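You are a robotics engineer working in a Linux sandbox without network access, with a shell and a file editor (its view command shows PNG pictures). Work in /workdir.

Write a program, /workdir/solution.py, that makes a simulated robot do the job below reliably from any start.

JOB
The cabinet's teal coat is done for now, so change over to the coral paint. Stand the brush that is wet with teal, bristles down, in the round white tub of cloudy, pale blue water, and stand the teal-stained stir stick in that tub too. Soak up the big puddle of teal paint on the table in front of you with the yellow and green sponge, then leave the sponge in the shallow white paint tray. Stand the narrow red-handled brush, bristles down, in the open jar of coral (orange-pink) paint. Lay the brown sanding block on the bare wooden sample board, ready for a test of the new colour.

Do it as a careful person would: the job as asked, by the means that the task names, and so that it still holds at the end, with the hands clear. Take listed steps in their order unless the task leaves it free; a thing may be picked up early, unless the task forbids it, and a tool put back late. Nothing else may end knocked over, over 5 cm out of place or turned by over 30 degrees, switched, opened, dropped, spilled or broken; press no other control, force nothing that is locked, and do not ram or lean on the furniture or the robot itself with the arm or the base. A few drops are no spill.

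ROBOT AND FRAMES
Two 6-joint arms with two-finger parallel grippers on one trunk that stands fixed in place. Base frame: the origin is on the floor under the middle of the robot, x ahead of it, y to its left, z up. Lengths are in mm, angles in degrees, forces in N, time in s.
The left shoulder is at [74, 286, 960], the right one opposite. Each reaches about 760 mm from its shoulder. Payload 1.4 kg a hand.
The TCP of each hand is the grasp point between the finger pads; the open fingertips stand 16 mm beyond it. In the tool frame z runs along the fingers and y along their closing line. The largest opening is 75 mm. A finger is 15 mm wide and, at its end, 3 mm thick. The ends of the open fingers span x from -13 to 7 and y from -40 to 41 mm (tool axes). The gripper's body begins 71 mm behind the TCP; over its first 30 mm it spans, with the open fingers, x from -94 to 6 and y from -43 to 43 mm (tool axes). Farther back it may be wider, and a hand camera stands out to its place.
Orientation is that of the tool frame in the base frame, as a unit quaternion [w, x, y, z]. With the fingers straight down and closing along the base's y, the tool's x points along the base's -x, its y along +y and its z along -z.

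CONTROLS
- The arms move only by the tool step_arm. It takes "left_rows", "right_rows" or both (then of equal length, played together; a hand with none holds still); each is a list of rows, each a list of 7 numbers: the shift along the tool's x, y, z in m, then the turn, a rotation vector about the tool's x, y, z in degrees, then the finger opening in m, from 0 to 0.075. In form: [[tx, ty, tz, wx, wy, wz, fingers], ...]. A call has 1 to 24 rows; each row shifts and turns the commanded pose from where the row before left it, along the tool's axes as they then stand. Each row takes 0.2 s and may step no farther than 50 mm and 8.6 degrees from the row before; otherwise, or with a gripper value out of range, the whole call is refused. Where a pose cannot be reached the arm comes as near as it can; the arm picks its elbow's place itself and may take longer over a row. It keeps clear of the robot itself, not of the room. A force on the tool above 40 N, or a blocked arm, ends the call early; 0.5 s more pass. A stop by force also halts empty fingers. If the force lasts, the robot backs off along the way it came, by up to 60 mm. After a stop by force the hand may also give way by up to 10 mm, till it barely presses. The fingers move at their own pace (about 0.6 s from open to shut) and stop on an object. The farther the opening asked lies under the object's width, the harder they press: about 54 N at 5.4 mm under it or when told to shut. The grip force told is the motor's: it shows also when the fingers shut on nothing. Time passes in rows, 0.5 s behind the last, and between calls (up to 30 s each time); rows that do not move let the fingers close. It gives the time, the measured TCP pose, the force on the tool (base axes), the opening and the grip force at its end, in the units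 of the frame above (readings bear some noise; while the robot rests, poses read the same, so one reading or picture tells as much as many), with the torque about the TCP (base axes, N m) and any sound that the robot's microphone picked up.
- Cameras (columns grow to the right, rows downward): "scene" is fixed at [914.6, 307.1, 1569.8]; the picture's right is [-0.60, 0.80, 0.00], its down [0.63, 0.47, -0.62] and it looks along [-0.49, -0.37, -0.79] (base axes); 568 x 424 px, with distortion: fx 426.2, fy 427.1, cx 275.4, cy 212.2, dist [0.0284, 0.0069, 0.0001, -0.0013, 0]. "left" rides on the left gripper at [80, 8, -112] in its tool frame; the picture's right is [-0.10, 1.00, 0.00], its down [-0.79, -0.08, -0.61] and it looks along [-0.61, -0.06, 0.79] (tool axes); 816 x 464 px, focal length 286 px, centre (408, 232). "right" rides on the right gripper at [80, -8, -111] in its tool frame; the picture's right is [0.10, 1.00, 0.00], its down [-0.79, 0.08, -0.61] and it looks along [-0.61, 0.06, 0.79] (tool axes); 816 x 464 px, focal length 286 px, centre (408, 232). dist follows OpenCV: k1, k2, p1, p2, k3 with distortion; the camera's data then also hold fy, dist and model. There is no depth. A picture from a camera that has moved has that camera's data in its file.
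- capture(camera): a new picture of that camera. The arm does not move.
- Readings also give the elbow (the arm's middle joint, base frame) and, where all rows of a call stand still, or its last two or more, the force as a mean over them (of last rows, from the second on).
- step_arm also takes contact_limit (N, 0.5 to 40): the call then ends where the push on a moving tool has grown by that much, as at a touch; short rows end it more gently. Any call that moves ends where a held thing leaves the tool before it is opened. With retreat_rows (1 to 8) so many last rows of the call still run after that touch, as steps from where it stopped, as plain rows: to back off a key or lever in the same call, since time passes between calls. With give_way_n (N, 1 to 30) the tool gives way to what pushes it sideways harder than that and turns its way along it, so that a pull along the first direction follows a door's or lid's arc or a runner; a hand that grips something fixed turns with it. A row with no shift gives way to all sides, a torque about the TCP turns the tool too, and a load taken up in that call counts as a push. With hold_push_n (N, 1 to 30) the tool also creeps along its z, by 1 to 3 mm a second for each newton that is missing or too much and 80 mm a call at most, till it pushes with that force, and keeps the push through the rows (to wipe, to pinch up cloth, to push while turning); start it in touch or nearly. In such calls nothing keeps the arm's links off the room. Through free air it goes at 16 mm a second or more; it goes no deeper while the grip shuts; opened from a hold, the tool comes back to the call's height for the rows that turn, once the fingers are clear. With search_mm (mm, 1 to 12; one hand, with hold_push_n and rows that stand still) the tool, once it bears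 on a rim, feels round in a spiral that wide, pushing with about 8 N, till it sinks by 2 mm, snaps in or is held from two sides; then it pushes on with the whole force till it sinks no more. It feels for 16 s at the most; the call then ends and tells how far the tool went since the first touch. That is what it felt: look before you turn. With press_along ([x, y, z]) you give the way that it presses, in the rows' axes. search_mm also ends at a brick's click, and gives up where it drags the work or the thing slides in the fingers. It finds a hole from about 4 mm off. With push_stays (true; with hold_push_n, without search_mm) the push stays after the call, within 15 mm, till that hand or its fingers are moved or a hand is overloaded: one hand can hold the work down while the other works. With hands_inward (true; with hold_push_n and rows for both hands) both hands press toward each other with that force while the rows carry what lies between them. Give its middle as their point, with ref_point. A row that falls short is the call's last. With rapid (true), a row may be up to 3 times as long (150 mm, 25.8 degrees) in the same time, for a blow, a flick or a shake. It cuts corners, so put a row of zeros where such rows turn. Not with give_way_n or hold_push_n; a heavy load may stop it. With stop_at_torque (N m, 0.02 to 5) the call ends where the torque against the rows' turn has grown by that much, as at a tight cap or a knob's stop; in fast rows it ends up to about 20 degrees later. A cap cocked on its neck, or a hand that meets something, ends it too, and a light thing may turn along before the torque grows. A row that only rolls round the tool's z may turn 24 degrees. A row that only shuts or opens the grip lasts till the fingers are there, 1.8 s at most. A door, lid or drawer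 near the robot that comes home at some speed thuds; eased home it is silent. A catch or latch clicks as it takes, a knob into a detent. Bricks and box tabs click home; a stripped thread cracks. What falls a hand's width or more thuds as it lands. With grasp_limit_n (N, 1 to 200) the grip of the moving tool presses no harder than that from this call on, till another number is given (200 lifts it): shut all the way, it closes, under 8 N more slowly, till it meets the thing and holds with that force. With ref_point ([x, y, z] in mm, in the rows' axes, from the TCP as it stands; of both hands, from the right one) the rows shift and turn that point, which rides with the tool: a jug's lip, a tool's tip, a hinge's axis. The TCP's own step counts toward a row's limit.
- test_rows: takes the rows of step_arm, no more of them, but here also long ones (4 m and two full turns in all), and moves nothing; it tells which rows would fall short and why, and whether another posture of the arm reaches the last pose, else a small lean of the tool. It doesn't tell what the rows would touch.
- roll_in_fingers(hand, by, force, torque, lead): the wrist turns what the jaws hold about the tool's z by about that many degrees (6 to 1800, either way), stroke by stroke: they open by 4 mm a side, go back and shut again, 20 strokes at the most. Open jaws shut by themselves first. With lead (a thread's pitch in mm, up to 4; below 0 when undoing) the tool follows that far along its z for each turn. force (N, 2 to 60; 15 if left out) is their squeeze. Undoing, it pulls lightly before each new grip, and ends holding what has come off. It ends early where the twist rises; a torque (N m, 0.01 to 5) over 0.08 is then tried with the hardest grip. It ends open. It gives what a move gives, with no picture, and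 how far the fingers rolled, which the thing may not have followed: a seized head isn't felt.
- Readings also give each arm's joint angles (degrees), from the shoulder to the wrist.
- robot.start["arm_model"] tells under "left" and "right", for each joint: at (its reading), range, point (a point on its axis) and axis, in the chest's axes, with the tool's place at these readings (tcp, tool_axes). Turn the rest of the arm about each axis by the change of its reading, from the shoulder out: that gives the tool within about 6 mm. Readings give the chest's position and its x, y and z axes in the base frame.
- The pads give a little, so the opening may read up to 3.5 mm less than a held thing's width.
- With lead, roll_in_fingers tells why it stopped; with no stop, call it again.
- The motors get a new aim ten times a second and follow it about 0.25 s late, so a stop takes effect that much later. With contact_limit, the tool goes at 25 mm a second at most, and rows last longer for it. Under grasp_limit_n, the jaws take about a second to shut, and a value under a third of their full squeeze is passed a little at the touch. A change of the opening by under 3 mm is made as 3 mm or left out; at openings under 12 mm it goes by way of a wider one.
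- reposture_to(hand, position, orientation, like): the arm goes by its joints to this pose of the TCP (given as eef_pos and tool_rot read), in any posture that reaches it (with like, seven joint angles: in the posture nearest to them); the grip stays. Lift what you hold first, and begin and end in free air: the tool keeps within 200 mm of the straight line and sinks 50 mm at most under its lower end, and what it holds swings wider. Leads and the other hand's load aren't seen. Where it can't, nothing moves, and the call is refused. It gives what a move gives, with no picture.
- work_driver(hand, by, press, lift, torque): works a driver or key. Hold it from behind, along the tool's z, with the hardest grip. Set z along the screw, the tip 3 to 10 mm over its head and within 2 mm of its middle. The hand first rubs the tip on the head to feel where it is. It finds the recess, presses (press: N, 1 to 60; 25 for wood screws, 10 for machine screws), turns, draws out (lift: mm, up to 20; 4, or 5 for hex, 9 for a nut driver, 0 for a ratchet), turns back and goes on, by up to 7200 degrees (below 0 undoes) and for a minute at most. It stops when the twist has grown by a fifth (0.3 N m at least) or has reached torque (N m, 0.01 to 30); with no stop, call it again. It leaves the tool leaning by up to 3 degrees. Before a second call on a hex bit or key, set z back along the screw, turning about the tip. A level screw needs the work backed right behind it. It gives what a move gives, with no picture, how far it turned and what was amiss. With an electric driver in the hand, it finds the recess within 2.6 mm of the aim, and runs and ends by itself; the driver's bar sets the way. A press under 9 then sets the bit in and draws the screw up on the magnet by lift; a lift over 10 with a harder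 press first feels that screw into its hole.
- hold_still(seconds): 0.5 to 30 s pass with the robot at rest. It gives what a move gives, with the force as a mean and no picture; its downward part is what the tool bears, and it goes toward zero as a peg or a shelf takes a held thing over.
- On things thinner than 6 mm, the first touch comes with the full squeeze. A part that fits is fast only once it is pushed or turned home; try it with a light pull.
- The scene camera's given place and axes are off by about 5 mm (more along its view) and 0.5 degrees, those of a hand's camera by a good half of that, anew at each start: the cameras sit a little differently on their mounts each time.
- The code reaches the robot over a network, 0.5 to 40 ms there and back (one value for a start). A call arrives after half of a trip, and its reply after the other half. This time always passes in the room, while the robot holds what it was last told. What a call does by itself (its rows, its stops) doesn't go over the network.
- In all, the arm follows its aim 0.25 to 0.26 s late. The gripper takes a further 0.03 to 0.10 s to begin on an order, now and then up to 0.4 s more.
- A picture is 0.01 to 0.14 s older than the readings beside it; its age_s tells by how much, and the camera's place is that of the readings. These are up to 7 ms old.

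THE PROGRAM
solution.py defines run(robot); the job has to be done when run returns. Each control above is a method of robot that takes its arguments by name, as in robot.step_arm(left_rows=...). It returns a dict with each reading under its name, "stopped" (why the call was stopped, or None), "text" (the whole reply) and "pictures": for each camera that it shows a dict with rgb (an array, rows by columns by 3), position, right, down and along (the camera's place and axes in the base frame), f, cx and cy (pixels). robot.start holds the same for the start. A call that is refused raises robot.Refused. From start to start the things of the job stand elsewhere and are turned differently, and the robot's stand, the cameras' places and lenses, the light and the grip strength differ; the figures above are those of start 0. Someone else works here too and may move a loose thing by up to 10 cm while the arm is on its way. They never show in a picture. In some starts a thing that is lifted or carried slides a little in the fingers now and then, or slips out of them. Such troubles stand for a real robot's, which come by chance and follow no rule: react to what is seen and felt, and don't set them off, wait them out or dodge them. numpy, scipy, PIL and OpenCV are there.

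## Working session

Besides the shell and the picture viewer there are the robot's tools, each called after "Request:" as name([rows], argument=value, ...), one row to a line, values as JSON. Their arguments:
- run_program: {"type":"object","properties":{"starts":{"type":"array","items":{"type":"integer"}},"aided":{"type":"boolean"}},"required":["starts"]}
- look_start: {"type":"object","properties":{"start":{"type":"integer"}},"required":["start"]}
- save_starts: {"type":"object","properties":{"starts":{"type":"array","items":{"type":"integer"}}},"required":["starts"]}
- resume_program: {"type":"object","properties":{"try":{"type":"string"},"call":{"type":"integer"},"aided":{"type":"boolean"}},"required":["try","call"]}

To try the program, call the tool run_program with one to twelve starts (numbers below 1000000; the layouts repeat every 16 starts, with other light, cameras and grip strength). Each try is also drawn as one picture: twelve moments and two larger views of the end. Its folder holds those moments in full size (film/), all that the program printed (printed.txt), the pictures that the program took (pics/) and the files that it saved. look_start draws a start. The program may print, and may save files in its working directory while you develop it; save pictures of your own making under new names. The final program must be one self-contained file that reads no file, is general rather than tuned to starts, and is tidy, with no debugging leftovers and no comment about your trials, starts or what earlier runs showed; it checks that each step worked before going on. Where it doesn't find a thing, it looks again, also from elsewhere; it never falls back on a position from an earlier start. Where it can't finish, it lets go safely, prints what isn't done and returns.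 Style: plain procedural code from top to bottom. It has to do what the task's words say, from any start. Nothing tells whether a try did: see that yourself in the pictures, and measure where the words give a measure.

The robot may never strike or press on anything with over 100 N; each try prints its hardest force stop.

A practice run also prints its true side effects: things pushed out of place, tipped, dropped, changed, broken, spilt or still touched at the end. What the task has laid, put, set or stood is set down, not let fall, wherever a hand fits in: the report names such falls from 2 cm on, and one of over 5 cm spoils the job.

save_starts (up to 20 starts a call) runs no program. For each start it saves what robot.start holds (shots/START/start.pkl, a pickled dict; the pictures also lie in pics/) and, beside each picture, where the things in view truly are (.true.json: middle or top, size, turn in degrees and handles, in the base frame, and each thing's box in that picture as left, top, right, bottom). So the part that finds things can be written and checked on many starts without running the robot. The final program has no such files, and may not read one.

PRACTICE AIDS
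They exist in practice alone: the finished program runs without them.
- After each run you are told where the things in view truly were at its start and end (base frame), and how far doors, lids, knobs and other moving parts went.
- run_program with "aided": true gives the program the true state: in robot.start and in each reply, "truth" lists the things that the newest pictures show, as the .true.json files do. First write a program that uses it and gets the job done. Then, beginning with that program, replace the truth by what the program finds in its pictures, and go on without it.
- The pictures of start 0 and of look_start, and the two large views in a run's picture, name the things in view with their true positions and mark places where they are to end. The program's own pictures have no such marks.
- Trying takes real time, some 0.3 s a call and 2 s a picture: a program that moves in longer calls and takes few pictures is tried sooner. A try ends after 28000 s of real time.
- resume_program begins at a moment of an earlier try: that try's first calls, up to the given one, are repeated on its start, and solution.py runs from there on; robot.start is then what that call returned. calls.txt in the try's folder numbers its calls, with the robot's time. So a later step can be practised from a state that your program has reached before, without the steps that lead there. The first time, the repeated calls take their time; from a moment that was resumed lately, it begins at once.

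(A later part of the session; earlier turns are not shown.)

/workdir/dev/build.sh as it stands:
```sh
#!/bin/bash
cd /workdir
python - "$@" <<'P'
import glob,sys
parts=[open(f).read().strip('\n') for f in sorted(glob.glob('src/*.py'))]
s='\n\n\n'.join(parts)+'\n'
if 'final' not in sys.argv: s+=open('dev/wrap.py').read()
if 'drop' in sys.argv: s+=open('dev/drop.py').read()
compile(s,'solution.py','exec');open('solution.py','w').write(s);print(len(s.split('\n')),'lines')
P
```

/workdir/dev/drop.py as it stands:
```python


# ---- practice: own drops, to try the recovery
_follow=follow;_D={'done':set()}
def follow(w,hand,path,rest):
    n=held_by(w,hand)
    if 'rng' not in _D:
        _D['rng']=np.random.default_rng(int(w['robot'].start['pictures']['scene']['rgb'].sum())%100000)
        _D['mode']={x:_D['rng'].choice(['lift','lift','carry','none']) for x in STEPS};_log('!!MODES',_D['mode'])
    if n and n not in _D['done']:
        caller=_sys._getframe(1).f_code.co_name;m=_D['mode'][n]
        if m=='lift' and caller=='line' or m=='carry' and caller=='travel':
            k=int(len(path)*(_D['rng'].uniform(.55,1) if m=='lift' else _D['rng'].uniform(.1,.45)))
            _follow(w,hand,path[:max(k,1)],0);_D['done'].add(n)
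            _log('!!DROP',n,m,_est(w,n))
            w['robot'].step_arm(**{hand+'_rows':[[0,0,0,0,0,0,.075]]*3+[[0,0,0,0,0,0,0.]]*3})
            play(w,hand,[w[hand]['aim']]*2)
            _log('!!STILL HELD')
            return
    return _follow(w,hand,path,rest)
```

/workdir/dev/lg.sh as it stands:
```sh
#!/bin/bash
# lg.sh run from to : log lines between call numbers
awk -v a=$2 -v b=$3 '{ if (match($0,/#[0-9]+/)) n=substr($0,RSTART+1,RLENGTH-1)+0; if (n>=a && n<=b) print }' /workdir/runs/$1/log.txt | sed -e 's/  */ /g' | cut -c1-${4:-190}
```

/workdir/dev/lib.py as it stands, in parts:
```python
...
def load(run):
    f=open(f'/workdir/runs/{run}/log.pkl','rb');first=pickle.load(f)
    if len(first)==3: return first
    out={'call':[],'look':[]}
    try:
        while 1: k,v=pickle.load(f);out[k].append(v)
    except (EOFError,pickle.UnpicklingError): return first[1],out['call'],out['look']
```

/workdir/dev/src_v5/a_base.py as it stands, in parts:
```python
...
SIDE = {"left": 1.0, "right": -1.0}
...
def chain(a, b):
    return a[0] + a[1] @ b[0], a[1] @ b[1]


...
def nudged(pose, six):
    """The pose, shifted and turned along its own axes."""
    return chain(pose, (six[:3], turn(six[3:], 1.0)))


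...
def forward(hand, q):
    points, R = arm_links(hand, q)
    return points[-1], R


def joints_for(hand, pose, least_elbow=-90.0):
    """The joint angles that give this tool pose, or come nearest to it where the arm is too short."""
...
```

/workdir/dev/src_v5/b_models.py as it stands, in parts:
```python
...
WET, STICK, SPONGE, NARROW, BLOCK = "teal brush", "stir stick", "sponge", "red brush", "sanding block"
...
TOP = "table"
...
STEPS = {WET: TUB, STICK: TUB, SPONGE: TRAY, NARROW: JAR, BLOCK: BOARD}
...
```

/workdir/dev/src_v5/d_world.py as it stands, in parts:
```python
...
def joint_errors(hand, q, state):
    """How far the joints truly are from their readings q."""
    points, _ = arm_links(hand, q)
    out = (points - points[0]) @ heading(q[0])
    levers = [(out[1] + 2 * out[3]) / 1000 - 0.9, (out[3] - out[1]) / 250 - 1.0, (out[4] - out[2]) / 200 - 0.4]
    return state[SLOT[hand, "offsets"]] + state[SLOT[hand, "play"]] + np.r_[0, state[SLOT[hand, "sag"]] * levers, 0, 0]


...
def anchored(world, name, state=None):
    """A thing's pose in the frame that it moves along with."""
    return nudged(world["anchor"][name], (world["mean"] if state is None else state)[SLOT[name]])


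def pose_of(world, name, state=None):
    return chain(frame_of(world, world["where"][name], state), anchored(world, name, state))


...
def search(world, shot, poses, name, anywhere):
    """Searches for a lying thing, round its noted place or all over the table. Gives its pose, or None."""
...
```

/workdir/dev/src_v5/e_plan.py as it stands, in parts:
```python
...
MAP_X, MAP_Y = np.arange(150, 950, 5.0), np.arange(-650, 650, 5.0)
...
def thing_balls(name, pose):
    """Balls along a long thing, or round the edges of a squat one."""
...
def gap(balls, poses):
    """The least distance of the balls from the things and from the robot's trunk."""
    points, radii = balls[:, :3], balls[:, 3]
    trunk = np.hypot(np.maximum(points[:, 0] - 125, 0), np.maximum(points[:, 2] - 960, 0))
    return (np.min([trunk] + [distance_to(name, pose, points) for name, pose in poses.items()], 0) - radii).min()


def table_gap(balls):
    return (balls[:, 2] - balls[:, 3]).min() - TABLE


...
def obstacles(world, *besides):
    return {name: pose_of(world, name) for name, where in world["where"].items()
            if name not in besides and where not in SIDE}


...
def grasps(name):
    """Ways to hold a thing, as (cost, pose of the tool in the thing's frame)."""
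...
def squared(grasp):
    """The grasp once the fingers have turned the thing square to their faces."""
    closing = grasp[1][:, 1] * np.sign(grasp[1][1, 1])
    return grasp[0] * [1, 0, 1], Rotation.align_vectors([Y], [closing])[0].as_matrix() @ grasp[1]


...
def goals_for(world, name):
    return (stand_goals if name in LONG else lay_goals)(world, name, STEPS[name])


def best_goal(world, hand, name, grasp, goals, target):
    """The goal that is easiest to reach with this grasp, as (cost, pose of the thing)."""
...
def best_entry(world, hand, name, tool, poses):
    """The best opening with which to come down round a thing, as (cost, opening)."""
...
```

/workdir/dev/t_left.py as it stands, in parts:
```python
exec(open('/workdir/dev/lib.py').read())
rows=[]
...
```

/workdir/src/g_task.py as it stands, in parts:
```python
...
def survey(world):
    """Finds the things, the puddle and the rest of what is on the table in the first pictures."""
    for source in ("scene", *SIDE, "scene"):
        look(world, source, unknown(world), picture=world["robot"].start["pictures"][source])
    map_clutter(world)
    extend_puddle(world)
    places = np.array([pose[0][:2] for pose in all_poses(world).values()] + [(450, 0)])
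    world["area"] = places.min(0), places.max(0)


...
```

View /workdir/dev/v.png

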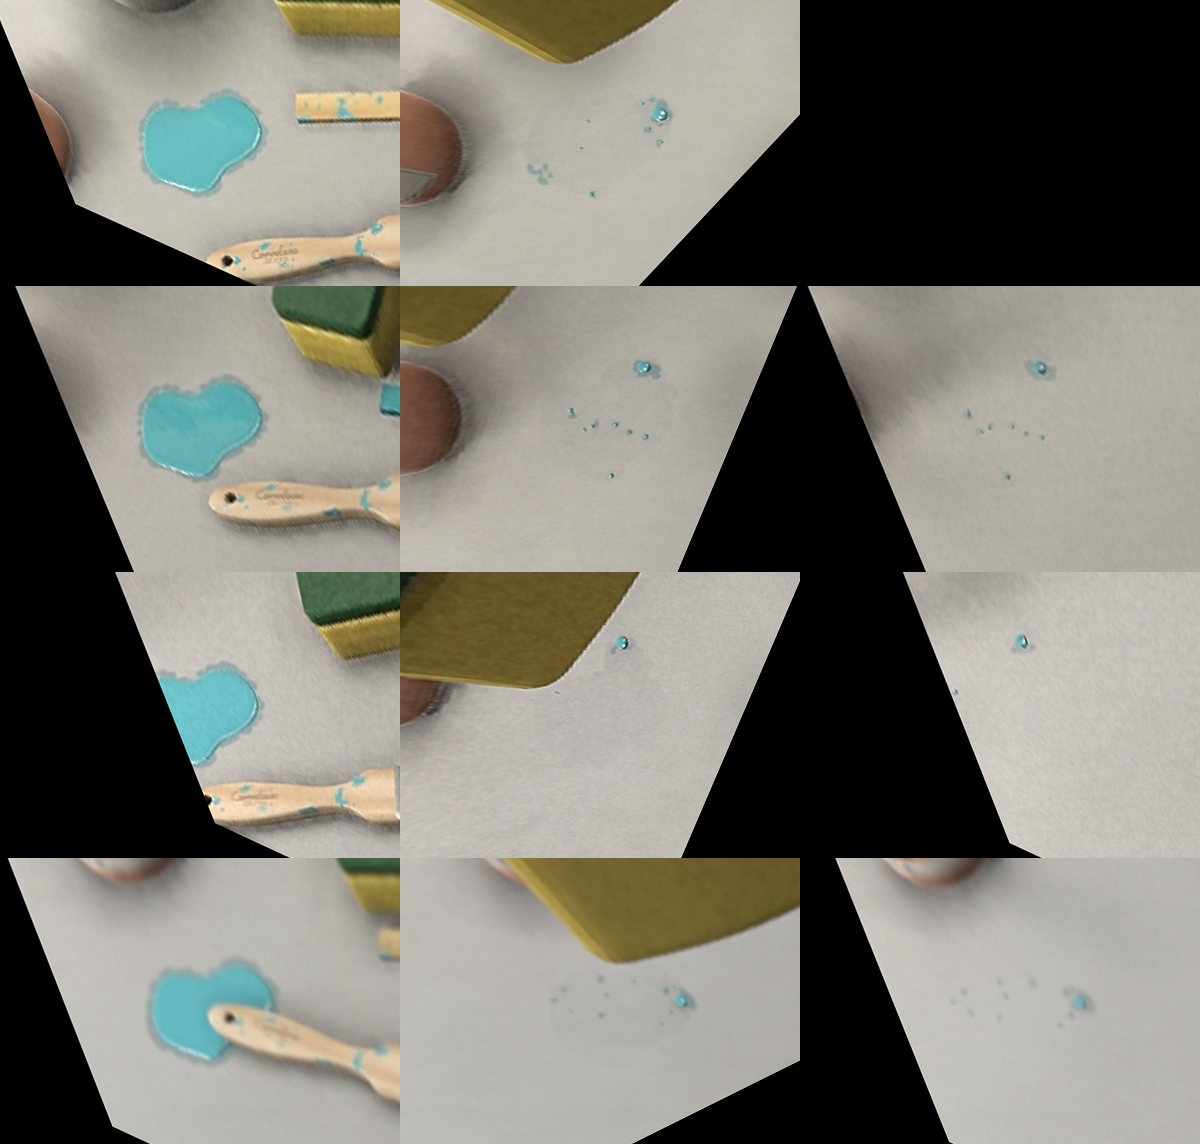

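```bash
cd /workdir; cat > dev/show.py <<'E'
exec(open('/workdir/dev/lib.py').read())
st,calls,looks=load(sys.argv[1]);T=[]
for n in map(int,sys.argv[2].split(',')):
    (src,p),=calls[n-1][2]['pictures'].items();im=p['rgb'][:,:,::-1].copy()
    if src=='scene': im=cv2.resize(im[60:350,58:568],(816,464),interpolation=cv2.INTER_CUBIC)
    cv2.putText(im,str(n),(5,20),0,.7,(0,255,255),2);T.append(im)
if len(T)%2: T.append(0*T[0])
cv2.imwrite('/workdir/dev/v.png',np.vstack([np.hstack(T[i:i+2]) for i in range(0,len(T),2)]))
E
python dev/show.py 017_start121 291,292,294,295; python - <<'E'
exec(open('/workdir/dev/lib.py').read())
st,calls,looks=load('017_start121')
l=[x for x in looks if x['n']==292][0];w=dict(l['before']);w.update(l['after']);w['reply']=l['reply']
aim=w['left']['aim'];hold=anchored(w,BLOCK)
for r in calls[292][1]['left_rows']:
    aim=nudged(aim,np.r_[np.array(r[:3])*1000,r[3:6]]);q=joints_for('left',aim);t=forward('left',q+joint_errors('left',q,w['mean']))
    b=thing_balls(BLOCK,chain(t,hold));print(t[0],round(table_gap(b)),round(gap(b,obstacles(w))))
print(calls[292][2]['text'][:900])
E
```

```text
[475.3 297.9 807.1] 67 77
[475.8 297.9 816.3] 76 84
[476.  298.  831.5] 91 96
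[475.1 297.8 852.3] 112 114
[480.8 297.3 861.7] 121 117
[497.3 297.8 848.3] 104 94
[514.7 297.1 843.4] 96 82
[533.2 295.1 838.1] 89 75
[552.3 291.6 832.6] 82 68
[571.2 286.7 827. ] 76 62
[589.3 280.8 821.5] 71 57
[606.  274.2 816.3] 67 53
[620.8 267.6 811.6] 64 50
[633.3 261.3 807.7] 63 49
[643.2 255.9 804.5] 62 48
[650.3 251.7 802.2] 61 47
[654.7 249.2 800.8] 61 47
[656.1 248.3 800.4] 60 46
[656.1 248.3 800.4] 60 46
[656.1 248.3 800.4] 60 46
[656.1 248.3 800.4] 60 46
[656.1 248.3 800.4] 60 46
time: 493.7
left_eef_pos: [662.2, 256.3, 831.4]
left_tool_rot: [0.347, -0.094, 0.933, 0.028]
left_ft_force: [-4.9, 0.2, 6.1]
left_mean force: [-4.54, 1.25, 5.67]
left_moment: [0.19, 0.37, -0.05]
left_opening: 61.5
left_finger_force: 57.5
left_joint angles: [6.1, 56.3, 0.0, 61.9, 22.2, 100.7, 13.8]
left_elbow: [297.9, 275.1, 1105.9]
right_eef_pos: [233.6, -474.0, 1000.9]
right_tool_rot: [0.095, 0.232, 0.967, -0.038]
right_ft_force: [-0.6, -0.8, 0.0]
right_mean force: [0.52, 0.09, -0.02]
right_moment: [0.0, 0.0, 0.0]
right_opening: 74.9
right_finger_force: 0.1
right_joint angles: [-43.3, -7.1, 0.0, 105.6, 69.9, 88.4, -16.1]
right_elbow: [50.9, -291.0, 1222.2]
left joints allow a turn about the tool's z of: [130.0, -100.0]
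chest position: [-0.0, -0.2, 960.2]
chest axes: [[1.0, 0.0, 0.0001], [0.0, 1.0, 0.0], [-0.0001, 0.0, 1.0]]
```

View /workdir/dev/v.png

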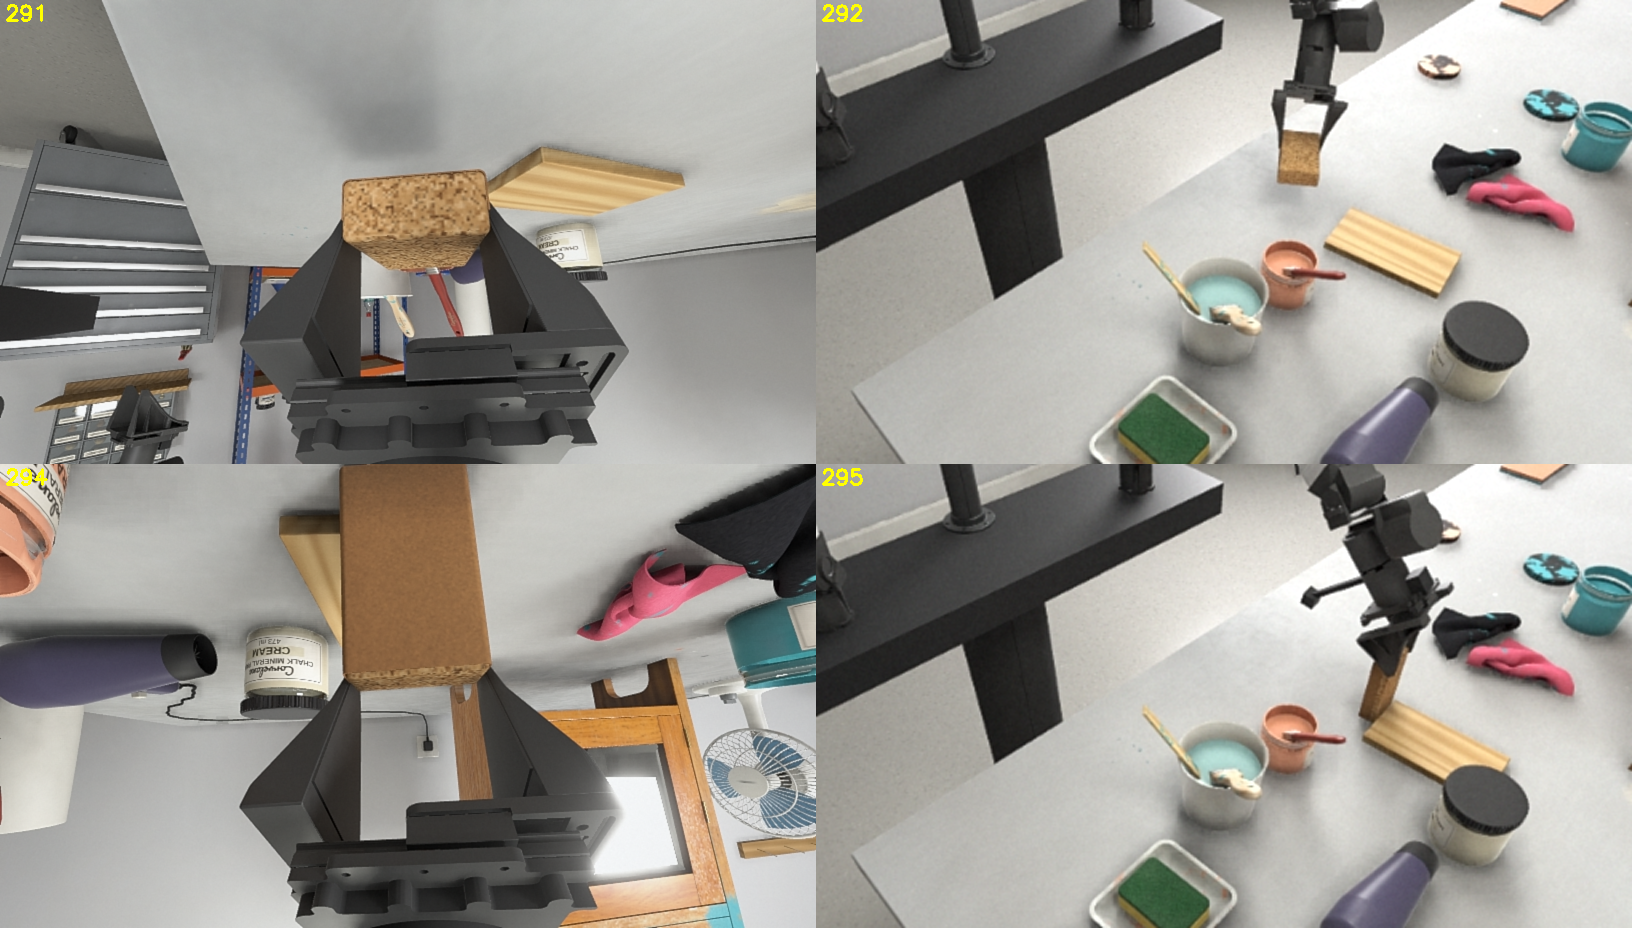

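```bash
cd /workdir; cat > dev/slides2.py <<'E'
exec(open('/workdir/dev/lib.py').read())
import re
for d in sorted(glob.glob('/workdir/runs/01[5-9]_*')+glob.glob('/workdir/runs/02*')):
    out=[];cur=None
    for l in open(d+'/log.txt'):
        m=re.search(r'(track|!!SLIDE) (\S+) \[(.*)\]',l)
        if m: last=(float(m[2]),np.array(m[3].split(),float))
        m=re.search(r'#(\d+)',l)
        if m: n=int(m[1])
        m=re.search(r'~ (.*) EST (left|right) c\[(.*?)\] yaw \S+ tilt (\S+) TRUE c\[(.*?)\] yaw \S+ tilt (\S+)',l)
        if m:
            if last[0]==1.0: prev=np.zeros(3);continue
            if np.linalg.norm(last[1]-prev)>2.5 and last[0]>.3: out.append('%s#%d %s (%.2f) tilt %s/%s'%(m[1][:9],n,last[1],last[0],m[4],m[6]));prev=last[1]
    if out: print(d[-12:],'; '.join(out))
E
python dev/slides2.py
```

```text
/015_start13 sponge#100 [ 0.1  2.5 -0.6] (0.75) tilt 0/None; sponge#103 [0.4 4.9 1.3] (0.65) tilt 2/None; sponge#115 [-0.3  3.2 -0.7] (0.69) tilt 3/None; sanding b#187 [ 8.   6.9 -4.5] (0.62) tilt 4/4
/015_start18 teal brus#22 [-0.7  2.1 -5. ] (0.64) tilt 77/76; sponge#107 [ 1.1  0.7 -3.1] (0.31) tilt 2/None; sponge#118 [0.4 2.9 0.6] (0.47) tilt 3/None
/015_start21 sponge#109 [-0.3  2.1 -3. ] (0.63) tilt 3/None
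/015_start22 sponge#103 [ 1.5  2.3 -0.3] (0.85) tilt 1/None
/015_start23 sponge#108 [0.7 4.9 2.2] (0.72) tilt 3/None; sponge#116 [-0.   1.6 -0.9] (0.84) tilt 2/None
/015_start24 sponge#99 [ 0.1  3.1 -0.9] (0.70) tilt 0/None; sponge#102 [-0.   6.6  1.2] (0.58) tilt 3/None; sponge#113 [-0.2  3.1 -1.3] (0.80) tilt 3/None
/015_start25 sponge#101 [1.6 4.5 0.6] (0.70) tilt 1/None; sponge#104 [ 0.8  2.4 -1.1] (0.76) tilt 2/None
/015_start27 sponge#99 [ 0.2  2.6 -0.7] (0.75) tilt 1/None
/015_start28 sponge#117 [ 0.8  2.7 -0.9] (0.63) tilt 1/None
/015_start31 sponge#123 [ 0.6  2.5 -0.3] (0.65) tilt 3/None
016_start100 sponge#101 [-0.1  2.4 -1. ] (0.82) tilt 1/None; sponge#115 [0.2 4.5 0.9] (0.73) tilt 0/None; sponge#120 [ 1.3  1.1 -0.2] (0.69) tilt 1/None
016_start101 sponge#105 [ 0.2  2.5 -1.1] (0.82) tilt 8/None; sponge#122 [-0.9  1.8 -3.4] (0.69) tilt 2/None
016_start102 sponge#110 [0.7 2.8 0.6] (0.70) tilt 1/None
016_start103 sponge#104 [0.1 6.4 2.1] (0.58) tilt 3/None; sponge#112 [-1.  12.5  5.6] (0.62) tilt 9/None; sponge#115 [-0.7 10.3  4.3] (0.71) tilt 2/None; sponge#119 [-0.3  2.8 -0.7] (0.74) tilt 5/None
016_start108 sponge#104 [ 0.6  2.3 -0.8] (0.76) tilt 1/None
016_start110 sponge#82 [-1.5  2.  -1. ] (0.80) tilt 1/None; stir stic#121 [ 0.4  1.5 -2.5] (0.70) tilt 101/100; sponge#151 [ 0.2  2.3 -1.2] (0.74) tilt 0/None; sponge#170 [-1.1 -0.  -3.7] (0.59) tilt 3/None
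/016_start96 sponge#101 [ 0.3  3.1 -0.5] (0.67) tilt 0/None; sponge#112 [0.1 5.6 2. ] (0.69) tilt 2/None
/016_start97 sponge#135 [ 0.4  2.8 -0.7] (0.80) tilt 1/None; sponge#155 [-1.7  0.6 -4.8] (0.50) tilt 3/None; sanding b#229 [3.1 5.6 2.1] (0.37) tilt 1/2; sanding b#232 [ 2.   1.5 -1.2] (0.69) tilt 2/2
/016_start98 sponge#113 [ 0.1  0.6 -4.1] (0.37) tilt 6/None; sanding b#192 [-0.1 -1.4 -2.1] (0.68) tilt 3/1
/016_start99 sponge#96 [ 0.7  2.9 -0.6] (0.68) tilt 0/None; sponge#107 [0.4 8.5 2.9] (0.65) tilt 6/None; sponge#110 [ 0.2  3.1 -1. ] (0.74) tilt 4/None
017_start112 sponge#154 [ 1.3 -3.3 -2.1] (0.58) tilt 0/None; sanding b#259 [0.4 1.7 4.1] (0.50) tilt 4/4
017_start113 sponge#188 [1.5 4.2 1.3] (0.66) tilt 3/None; sponge#200 [ 0.1  3.1 -1.3] (0.75) tilt 3/None; red brush#238 [-0.5  1.8 -2.6] (0.62) tilt 53/49
017_start116 sponge#81 [ 0.2  3.1 -0.5] (0.81) tilt 0/None; sponge#179 [0.8 2.7 0.6] (0.70) tilt 1/None
017_start119 sanding b#234 [14.1 13.9 -0.3] (0.71) tilt 0/0
017_start120 sponge#153 [0.5 4.4 2.2] (0.67) tilt 3/None; sponge#164 [0.2 2.  0. ] (0.84) tilt 2/None
017_start121 sponge#157 [1.2 4.3 1. ] (0.65) tilt 2/None; sponge#168 [-0.   0.3 -3.2] (0.56) tilt 20/None
017_start123 sponge#154 [ 0.1  2.6 -0.5] (0.71) tilt 0/None; sanding b#287 [ 1.7  1.7 -0.7] (0.79) tilt 1/1
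017_start127 sponge#127 [-0.4  4.7 -0.3] (0.71) tilt 1/None; sponge#130 [-1.6  7.5  1.8] (0.69) tilt 3/None
```

```bash
cd /workdir; dev/lg.sh 017_start119 226 246 200 | grep -v 'look scene'; python dev/show.py 017_start119 231,234; dev/lg.sh 015_start13 178 192 200 | grep -v 'look scene'
```

```text
 #227 t397 settle left 2 to [492. 142. 741.] err [-0.9 -0.3 -2.2] 0.2deg op 75
 #228 t398 set_grip left 0.0 -> 61.2 56N
 track 1.00 [0. 0. 0.]
 #230 t400 look left spoe 0.00/0.3 corr 0.90/0.8 tray 0.50/0.4
 ~ sanding block EST left c[491, 142, 735] yaw 102 tilt 0 TRUE c[486, 136, 735] yaw -78.0 tilt 0 z [720.0, 750.0]
 !!DROP sanding block lift EST left c[492, 142, 756] yaw 103 tilt 0
 !!STILL HELD
 #233 t405 line left to [492. 142. 801.] err [ -0.2 0.6 -39.7] 0.6deg op 61
 !!SLIDE 0.71 [14.1 13.9 -0.3]
 #234 t405 look left spoe 0.00/0.1 tubb 1.00/0.2 corr 0.67/0.8 tray 0.89/0.3
 ~ sanding block EST left c[491, 144, 737] yaw 102 tilt 0 TRUE c[487, 137, 735] yaw -78.0 tilt 0 z [720.0, 750.0]
 #235 t405 take left sanding block grasp [-0. 0. 20.8] [-6.2 0. -7.9]
 #236 t411 travel left to [670. 295. 822.] err [-1.2 1.5 -2.2] 0.9deg op 61
 track 0.78 [14.3 13.5 -0.2]
 #237 t411 look left spoe 0.00/0.2 samd 0.87/0.1 tubb 1.00/0.3 corr 0.55/0.8
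 ~ sanding block EST left c[668, 295, 800] yaw 164 tilt 1 TRUE c[669, 284, 795] yaw -17.0 tilt 1 z [779.0, 812.0]
 ~ sample board EST table c[668, 294, 727] yaw 154 tilt 0 TRUE c[667, 283, 727] yaw -26.0 tilt 0 z [720.0, 734.0]
 #239 t414 line left to [670. 296. 794.] err [-2. -0.5 -3. ] 1.0deg op 61
 #241 t416 settle left 2 to [670. 296. 794.] err [-1.8 0. -0.7] 0.8deg op 61
 track 0.78 [14.2 13.8 -0.4]
 #242 t416 look left samd 1.00/0.2 tubb 0.76/0.3 corr 0.73/0.8 tray 0.26/0.2
 ~ sanding block EST left c[666, 295, 767] yaw 164 tilt 1 TRUE c[667, 285, 766] yaw -16.0 tilt 2 z [749.0, 783.0]
 #244 t419 line left to [668. 296. 782.] err [-2.5 -0.8 -2.1] 0.4deg op 61
 #246 t421 settle left 2 to [668. 296. 782.] err [-1.5 1.3 -2. ] 0.5deg op 61
 #179 t395 settle left to [469. 145. 781.] err [ 0.3 0.5 -0.6] 0.2deg op 75
 #180 t397 line left to [469. 145. 741.] err [-3.3 -0.1 -1.6] 0.4deg op 75
 #182 t400 settle left 2 to [469. 145. 741.] err [0.6 0.7 0. ] 0.1deg op 75
 #183 t402 set_grip left 0.0 -> 61.2 53N
 track 1.00 [0. 0. 0.]
 #185 t404 look left spoe 0.36/0.5 samd 1.00/0.5 corr 0.00/0.2 tray 0.29/0.7
 ~ sanding block EST left c[470, 144, 736] yaw 120 tilt 0 TRUE c[467, 142, 735] yaw -59.0 tilt 0 z [720.0, 750.0]
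 #186 t408 line left to [469. 145. 801.] err [-1.1 0.1 -0.6] 0.6deg op 61
 !!SLIDE 0.62 [ 8. 6.9 -4.5]
 #187 t408 look left spoe 0.16/0.6 samd 1.00/0.5 tubb 0.94/0.2 corr 0.00/0.2 tray 0.64/0.4
 ~ sanding block EST left c[467, 146, 783] yaw 121 tilt 4 TRUE c[466, 143, 781] yaw -59.0 tilt 4 z [762.0, 799.0]
 #188 t408 take left sanding block grasp [-0. 0. 20.8] [-6.2 0. -7.9]
 #189 t418 travel left to [656. 246. 815.] err [-1.7 0.1 -1.5] 0.7deg op 61
 track 0.63 [ 8.2 6.8 -5.2]
 #190 t418 look left samd 0.43/0.1 tubb 0.47/0.2
 ~ sanding block EST left c[651, 243, 796] yaw -170 tilt 0 TRUE c[654, 240, 796] yaw 10.0 tilt 0 z [781.0, 812.0]
 ~ sample board EST table c[684, 241, 727] yaw 10 tilt 0 TRUE c[684, 239, 727] yaw 10.0 tilt 0 z [720.0, 734.0]
 #192 t422 line left to [655. 247. 786.] err [-2.2 0.3 -2.5] 0.8deg op 61Traceback (most recent call last):
  File "/workdir/dev/show.py", line 4, in <module>
    (src,p),=calls[n-1][2]['pictures'].items();im=p['rgb'][:,:,::-1].copy()
             ~~~~~~~~~~~~~^^^^^^^^^^^^
KeyError: 'pictures'
```

View /workdir/dev/v.png

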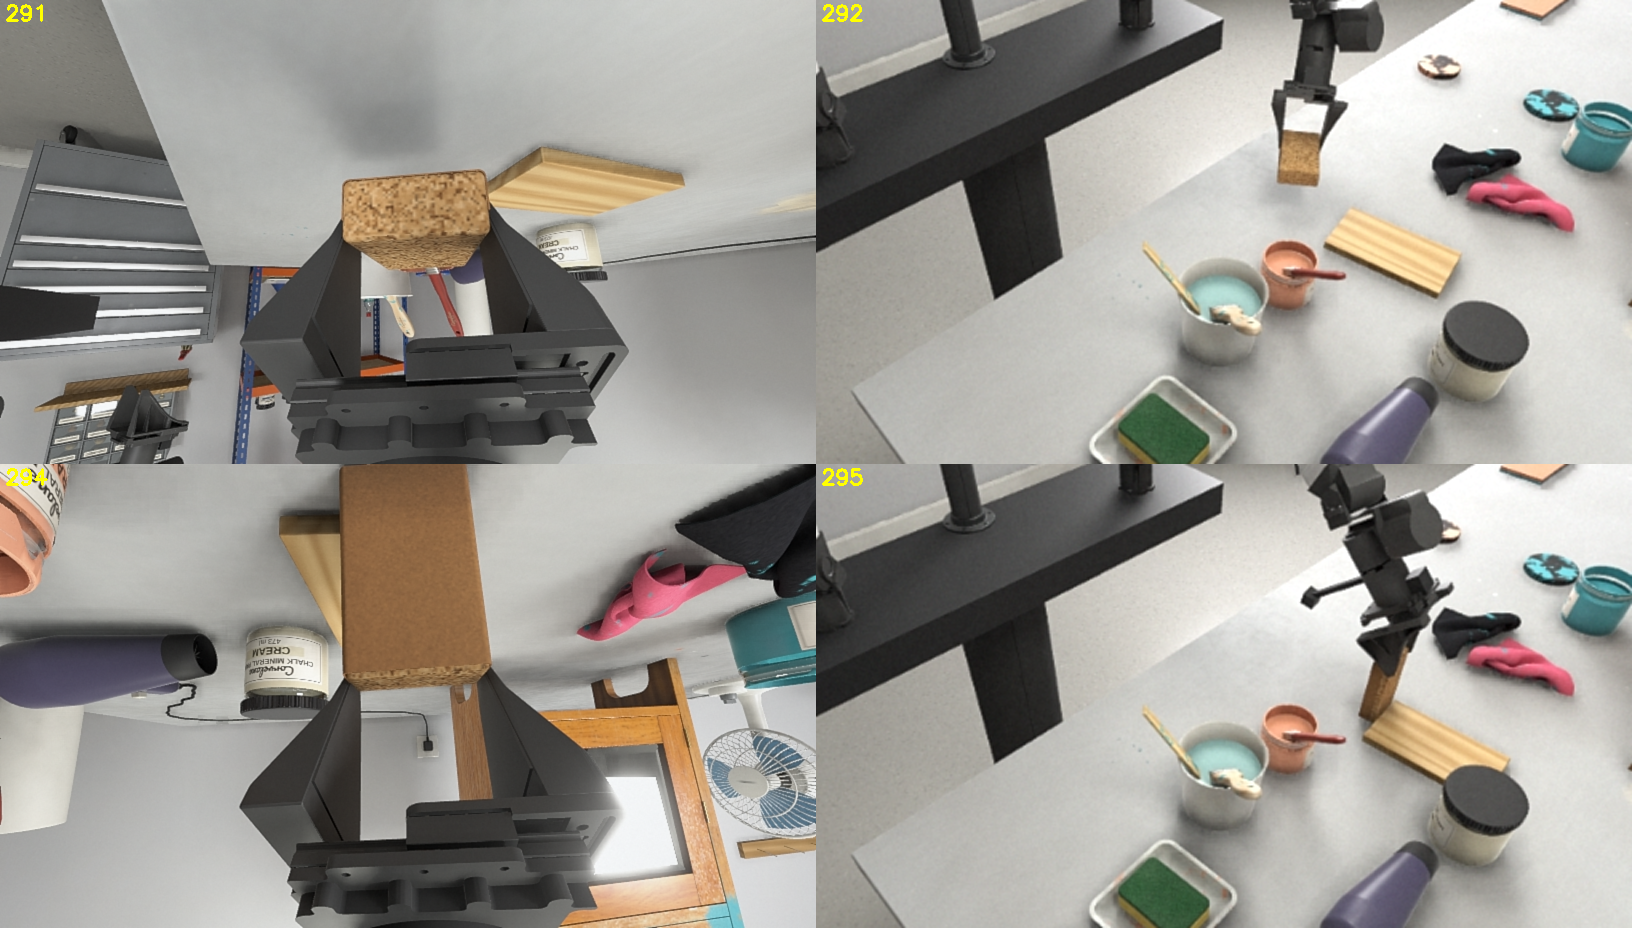

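```bash
cd /workdir; sed -i "s|runs/01\[5-9\]_\*|runs/01[0-4]_*|" dev/slides2.py; python dev/slides2.py 2>&1 | cut -c1-600; sed -i "s|runs/01\[0-4\]_\*|runs/01[5-9]_*|" dev/slides2.py; for r in 014_start10 014_start2 015_start18 015_start26 016_start101 016_start98 017_start112 017_start116 017_start120 017_start127; do echo $r $(grep '~ sanding block EST left' runs/$r/log.txt | sed -E 's/.*tilt ([0-9]+) TRUE.*tilt ([0-9]+).*/\1:\2/' | tail -5) $(grep -B2 '~ sanding block EST left' runs/$r/log.txt | grep -E 'track|SLIDE' | tail -4 | sed 's/track//;s/  */ /g'); done
```

```text
Traceback (most recent call last):
  File "/workdir/dev/slides2.py", line 12, in <module>
    if last[0]==1.0: prev=np.zeros(3);continue
       ^^^^
NameError: name 'last' is not defined. Did you mean: 'list'?
014_start10 0:0 1:0 0:1 1:2 1.00 [0. 0. 0.] 0.95 [-0.2 0.3 0. ] 0.69 [-0.3 0.5 -0.4] 0.77 [-0.2 0.1 -0.4]
014_start2 0:0 1:1 1:0 0:0 1.00 [0. 0. 0.] 0.96 [-0. 0. 0.1] 0.82 [ 0.1 -0.5 -0.2] 0.85 [ 0.3 -0.4 0.2]
015_start18 0:0 1:1 0:1 1:1 1.00 [0. 0. 0.] 0.91 [0. 0. 0.] 0.76 [ 0.4 -0.6 0.1] 0.74 [ 0.3 -0.6 0.1]
015_start26 0:0 1:1 1:1 0:1 1.00 [0. 0. 0.] 0.90 [-0.1 0.2 -0.1] 0.74 [-0.3 0.6 -0.4] 0.74 [ 0.2 -0.3 -0.3]
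016_start101 0:0 1:1 0:1 1:1 1.00 [0. 0. 0.] 0.96 [-0. 0. 0.1] 0.92 [ 0.1 -0. -0.2] 0.79 [ 0.1 -0.1 0. ]
016_start98 1:0 1:0 3:1 2:3 1.00 [0. 0. 0.] 0.96 [-0.7 0.7 0. ] 0.68 [-0.1 -1.4 -2.1] 0.84 [ 0.5 -1.2 -0.5]
017_start112 1:0 0:0 1:0 4:4 0:1 1.00 [0. 0. 0.] 0.75 [0. 0. 0.] !!SLIDE 0.50 [0.4 1.7 4.1] 0.50 [0.2 1.9 4.1]
017_start116 0:0 0:0 0:0 0:1 1:1 1.00 [0. 0. 0.] 0.93 [0. 0. 0.1] 0.81 [ 0.2 -0.1 0. ] 0.79 [ 0.7 -0.7 0.2]
017_start120 0:0 0:0 2:1 1:1 0:0 1.00 [0. 0. 0.] 0.63 [-0.4 0.4 0.5] 0.47 [ 0.4 -0.2 0.8] 0.63 [ 0.5 -0.3 0.5]
017_start127 0:0 0:0 0:0 1:1 1:0 1.00 [0. 0. 0.] 0.97 [-0.1 0. 0.1] 0.71 [ 0.2 -0.2 -0.1] 0.77 [ 0.8 -0.9 0.3]
```

```bash
cd /workdir; grep -B1 -A4 'SLIDE' runs/014_start3/log.txt | sed 's/  */ /g' | cut -c1-170 | head -40; echo; dev/lg.sh 015_start18 15 30 170 | grep -v 'look scene'; cat dev/slide.py | head -20
```

```text
 #191 t342 travel left to [637. 263. 804.] err [ 1.3 -0.3 0.1] 0.3deg op 61
 !!SLIDE 0.81 [ 3.9 5.2 -3.2]
 #192 t342 look left samd 1.00/0.1 tubb 0.92/0.2 corr 0.76/0.8
 ~ sanding block EST left c[638, 261, 796] yaw 176 tilt 4 TRUE c[634, 258, 793] yaw 177.0 tilt 4 z [775.0, 812.0]
 #193 t342 look scene spoe 0.79/1.0 sank 0.36/0.6 samd 1.00/0.6 tubb 0.69/0.6 corr 0.95/1.0 tray 0.97/1.0
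 ~ sample board EST table c[636, 263, 727] yaw -3 tilt 0 TRUE c[631, 260, 727] yaw 177.0 tilt 0 z [720.0, 734.0]

 #16 t35 look right spoe 1.00/0.5 samd 0.41/0.2 stik 0.73/0.1
 ~ teal brush EST right c[455, -238, 727] yaw -90 tilt 0 TRUE c[451, -238, 727] yaw -91.0 tilt 0 z [720.0, 734.0]
 #17 t38 line right to [ 452. -189. 796.] err [-0.3 -0.1 -1.9] 0.3deg op 24
 track 0.89 [-0.1 0.2 -0.2]
 #18 t38 look right spoe 1.00/0.8 samd 0.89/0.2 tubb 0.93/0.7 stik 1.00/0.2
 ~ teal brush EST right c[452, -240, 786] yaw -90 tilt 0 TRUE c[448, -240, 785] yaw -91.0 tilt 0 z [778.0, 793.0]
 #19 t38 take right teal brush grasp [-50. 0. 16.] [ -0. 0. -10.]
 #21 t53 travel right to [ 725. -102. 999.] err [-1.9 0. -5.7] 0.9deg op 24
 !!SLIDE 0.64 [-0.7 2.1 -5. ]
 #22 t53 look right 
 ~ teal brush EST right c[721, -77, 947] yaw 114 tilt 77 TRUE c[717, -70, 943] yaw 116.0 tilt 76 z [834.0, 1052.0]
 ~ tub EST table c[685, -20, 770] yaw 0 tilt 0 TRUE c[680, -22, 770] yaw 70.0 tilt 0 z [720.0, 820.0]
 #24 t57 line right to [ 723. -101. 968.] err [-2.2 -0.2 -2.3] 0.6deg op 24
 #26 t59 settle right 2 to [ 723. -101. 968.] err [ 0.5 0.7 -0. ] 0.4deg op 24
 track 0.68 [-0.8 2.5 -5.5]
 #27 t59 look right 
 ~ teal brush EST right c[719, -75, 923] yaw 119 tilt 74 TRUE c[716, -71, 919] yaw 121.0 tilt 73 z [812.0, 1026.0]
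 ~ tub EST table c[685, -20, 770] yaw 0 tilt 0 TRUE c[680, -22, 770] yaw 70.0 tilt 0 z [720.0, 820.0]
 #29 t63 line right to [710. -83. 883.] err [-1.4 -1.6 -2.2] 0.7deg op 24
"""True in-hand pose over time (by readings, so it holds arm errors too)."""
exec(open('/workdir/dev/relook.py').read().split("if __name__")[0])
def tpose(n,t):
    return np.array(t['centre'])
for run in sys.argv[1:]:
    d=load(run);st,calls=d[:2]
    print(run);last=None
    for i,(k,kw,r) in enumerate(calls,1):
        for h in SIDE:
            if r.get(h+'_finger_force',0)>3 and r[h+'_opening']>8:
                tool=read_pose(r,h)
                ts=[(np.linalg.norm(np.array(t['centre'])-tool[0]),t) for t in r.get('truth') or [] if TN.get(t['name']) in STEPS]
                if not ts: continue
                dd,t=min(ts,key=lambda a:a[0])
                if dd>90: continue
                c=carry(inverse(tool),t['centre'])
                print(i,k[:4],'t%.1f'%r['time'],TN[t['name']][:6],c,'op',r[h+'_opening'],'tool',tool[0].round(),'F',r[h+'_ft_force'],{a:t[a] for a in t if a in('yaw','tilt')})
```

```bash
cd /workdir; python - <<'E'
exec(open('/workdir/dev/lib.py').read())
st,calls,looks=load('017_start121')
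rows=calls[292][1]['left_rows']
open('/workdir/solution.py','w').write('''rows=%r
def run(robot):
    def show(r):
        t=[t for t in r.get('truth') or [] if t['name']=='sanding block']
        print(r['time'],r['left_eef_pos'],r['left_opening'],r['left_finger_force'],t and (t[0]['centre'],t[0].get('tilt')))
    show(robot.start)
    for k in range(0,12): show(robot.step_arm(left_rows=rows[k:k+1]))
    show(robot.hold_still(seconds=5))
    show(robot.step_arm(left_rows=rows[-1:]))
'''%(rows,))
E
sed -n '286,297p' runs/017_start121/calls.txt | cut -c1-150
```

```text
286 480.6 s step_arm
287 481.8 s step_arm
288 483.3 s hold_still
289 483.4 s capture
290 486.7 s step_arm
291 486.7 s capture
292 487.6 s capture
293 493.7 s step_arm
294 493.7 s capture
295 494.7 s capture
296 498.1 s step_arm
297 498.8 s reposture_to
```

Request:
resume_program(try="017_start121", call=292, aided=true)

```text
start 121: the program ran to its end; ended at 503 s after 14 calls; force stops 0; side effects: sanding block is still touched; picture: runs/018_start121/film.png
truly, at the start (base frame, mm): wet paint brush middle [383.0, -190.0, 727.0], turned -83.0 degrees; brush water tub middle [610.0, -50.0, 770.0], turned -90.0 degrees; used stir stick middle [483.0, -248.0, 722.0], turned -91.0 degrees; wax sponge middle [546.0, -266.0, 736.0]; white paint tray middle [675.0, -216.0, 730.0], turned -87.0 degrees; sanding block middle [494.0, 265.0, 735.0], turned 128.0 degrees; bare sample board middle [683.0, 261.0, 727.0], turned 11.0 degrees; narrow paint brush middle [398.0, 221.0, 725.0], turned -90.0 degrees; coral paint jar middle [619.0, 83.0, 754.0], turned 142.0 degrees
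truly, at the end (base frame, mm): wet paint brush middle [647.0, -75.0, 821.0], turned 145.0 degrees; brush water tub middle [610.0, -50.0, 770.0], turned -90.0 degrees; used stir stick middle [584.0, -85.0, 808.0], turned 33.0 degrees; wax sponge middle [676.0, -216.0, 740.0]; white paint tray middle [676.0, -216.0, 730.0], turned -87.0 degrees; sanding block middle [602.0, 280.0, 777.0], turned -74.0 degrees; bare sample board middle [714.0, 251.0, 727.0], turned 10.0 degrees; narrow paint brush middle [662.0, 56.0, 812.0], turned 149.0 degrees; coral paint jar middle [619.0, 83.0, 754.0], turned 143.0 degrees; pink rag middle [756.0, 502.0, 734.0], its own corners [[752.0, 476.0, 721.0], [698.0, 465.0, 721.0], [716.0, 576.0, 721.0], [854.0, 507.0, 721.0]], 42% lying open; black rag middle [670.0, 543.0, 734.0], its own corners [[695.0, 549.0, 721.0], [701.0, 604.0, 721.0], [593.0, 576.0, 721.0], [674.0, 445.0, 721.0]], 42% lying open; cream paint jar lid middle [870.0, 140.0, 804.0], turned -80.0 degrees; cream paint jar middle [870.0, 140.0, 764.0], turned -80.0 degrees; hair dryer middle [918.0, -33.0, 743.0], turned 92.0 degrees
truly, parts that move: hair dryer switch slides from 0 (shut) to 26 (open) mm: -0 at the start, -0 to -0 on the way, -0 at the end
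487.6 [465.4, 297.5, 796.9] 61.4 56.5 ([487.0, 268.0, 794.0], 0)
488.3 [465.0, 298.1, 798.5] 61.4 56.6 ([487.0, 268.0, 795.0], 0)
489.1 [465.2, 297.8, 806.5] 61.4 56.8 ([487.0, 268.0, 803.0], 0)
489.8 [465.7, 298.2, 821.6] 61.4 56.5 ([488.0, 268.0, 818.0], 0)
490.6 [466.0, 298.1, 843.4] 61.1 53.9 ([466.0, 301.0, 777.0], 87)
491.3 [470.3, 298.4, 852.2] 60.8 56.9 ([469.0, 304.0, 786.0], 89)
492.1 [488.6, 298.1, 848.8] 60.8 56.9 ([485.0, 305.0, 783.0], 91)
492.8 [506.1, 298.4, 843.8] 60.8 57.0 ([500.0, 307.0, 778.0], 93)
493.6 [526.4, 296.5, 842.1] 60.8 57.3 ([519.0, 305.0, 777.0], 94)
494.3 [546.4, 292.4, 841.8] 60.8 56.8 ([538.0, 301.0, 777.0], 94)
495.1 [568.3, 287.6, 841.8] 60.8 57.1 ([559.0, 295.0, 777.0], 94)
495.8 [588.1, 281.4, 841.9] 60.8 57.4 ([579.0, 288.0, 777.0], 93)
496.6 [608.1, 275.3, 841.7] 60.8 56.9 ([601.0, 281.0, 777.0], 91)
502.1 [609.0, 274.6, 842.0] 60.8 57.3 ([601.0, 280.0, 777.0], 91)
502.9 [609.1, 274.6, 842.0] 60.8 56.5 ([602.0, 280.0, 777.0], 91)
```

```bash
cd /workdir; dev/build.sh >/dev/null; cat dev/t_plan.py; cat > /tmp/t.py <<'E'
exec(open('/workdir/dev/lib.py').read())
for run in ('016_start101','016_start98','015_start26','015_start18','016_start96'):
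    st,calls,looks=load(run)
    for name in (SPONGE,BLOCK):
        l=[x for x in looks if name in x['wanted'] and x['before']['where'].get(name)==TOP and not x['start']][0]
        w=dict(l['before']);w.update(l['after']);w['reply']=l['reply'];w['clutter']=np.full((len(MAP_Y),len(MAP_X)),200,np.float32)
        goals=goals_for(w,name);pose,poses=pose_of(w,name),obstacles(w,name);best={}
        for hand in SIDE:
            for c,g in grasps(name):
                if abs(g[1][2,1])>.01 and name==BLOCK: continue
                e=best_entry(w,hand,name,chain(pose,g),poses)[0]
                if e<20:
                    t=c+e+best_goal(w,hand,name,squared(g),goals,STEPS[name])[0];k=abs(round(g[0][0]))
                    if t<best.get(k,(99,))[0]: best[k]=(round(t,1),round(np.degrees(np.arcsin(-g[1][2,2]))))
        print(run,name,sorted(best.items()))
E
OMP_NUM_THREADS=1 python /tmp/t.py
```

```text
exec(open('/workdir/dev/lib.py').read())
for s in range(int(sys.argv[1]),int(sys.argv[2])):
    rb=fake(s);T=truth(s);w=new_world(rb)
    for n in THINGS: note(w,n,TOP,lying(T[n]))
    w['shots']=[(view_of(w,'scene',rb.start['pictures']['scene']),w['scene'])];map_clutter(w);extend_puddle(w)
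    P=np.array([T[n][:2] for n in THINGS]);w['area']=P.min(0),P.max(0)
    for n in STEPS:
      for k in range(3):
        t0=time.time();m=plan(w,n)
        if m is None: print(s,n,'NONE');del w['where'][n];break
        th,t,goals,(h,g)=m;c=best_way(w,th,goals,t)[0] if t!=TOP else 0
        c2,goal=best_goal(w,h,th,squared(g),goals,t);tool=chain(goal,squared(g));extra=''
        ce,op=best_entry(w,h,th,chain(pose_of(w,th),g),obstacles(w,th))
        if th==SPONGE and t!=TOP:
            note(w,th,h,chain(true_tool(w,h),inverse(squared(g))));st=wiping_stops(w,h,w['puddle']);extra='wipe %s'%(None if not st else len(st))
            if st:
                cov=np.any([distance_to(SPONGE,chain(between(a,b,x),anchored(w,SPONGE)),w['puddle']+5*Z)<-3 for a,b in zip(st,st[1:]+st[1:2]) for x in (0,.3,.6,1)],0);extra+=' cover %.2f n%d'%(cov.mean(),len(cov))
        print(s,th[:5],'->',t[:4],h[0],'%.1f (%.1f+%.1f)'%(c,ce,c2),'x%d f%d p%d'%(g[0][0],-np.sign(g[1][0,0]),np.degrees(np.arctan2(-g[1][2,2],g[1][0,2]*-np.sign(g[1][0,0])))),'r%d op%d'%(np.degrees(np.arcsin(g[1][2,1])),op),'to %d lean %d spin %d'%(bearing(-goal[1][:,0]),np.degrees(np.arccos(-goal[1][2,0])),bearing(goal[1][2,[2,1]])) if t in ROUND else place_of(goal).round() if t==TOP else '',extra,'%.0fs'%(time.time()-t0))
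        if t in ROUND and th!=STICK: goal=leaning(th,tip_of(th,goal)+5*Z,(bearing(-goal[1][:,0]),45,0))
        note(w,th,t,goal)
        if t!=TOP: break
016_start101 sponge [(0, (np.float64(10.1), 40)), (12, (np.float64(8.7), 40)), (24, (np.float64(6.9), 45))]
016_start101 sanding block [(18, (np.float64(7.6), 41)), (34, (np.float64(5.9), 46))]
016_start98 sponge [(0, (np.float64(6.8), 41)), (12, (np.float64(4.8), 46)), (24, (np.float64(4.0), 46))]
016_start98 sanding block [(34, (np.float64(10.6), 41))]
015_start26 sponge [(0, (np.float64(7.2), 41)), (12, (np.float64(5.8), 46)), (24, (np.float64(4.1), 46))]
015_start26 sanding block [(18, (np.float64(7.8), 41)), (34, (np.float64(6.2), 46))]
015_start18 sponge [(0, (np.float64(7.4), 41)), (12, (np.float64(6.7), 41)), (24, (np.float64(4.2), 46))]
015_start18 sanding block [(34, (np.float64(10.9), 41))]
016_start96 sponge [(0, (np.float64(4.7), 62)), (12, (np.float64(4.6), 62)), (24, (np.float64(4.6), 62))]
016_start96 sanding block [(0, (np.float64(3.6), 46)), (18, (np.float64(3.7), 52)), (34, (np.float64(4.0), 52))]
```

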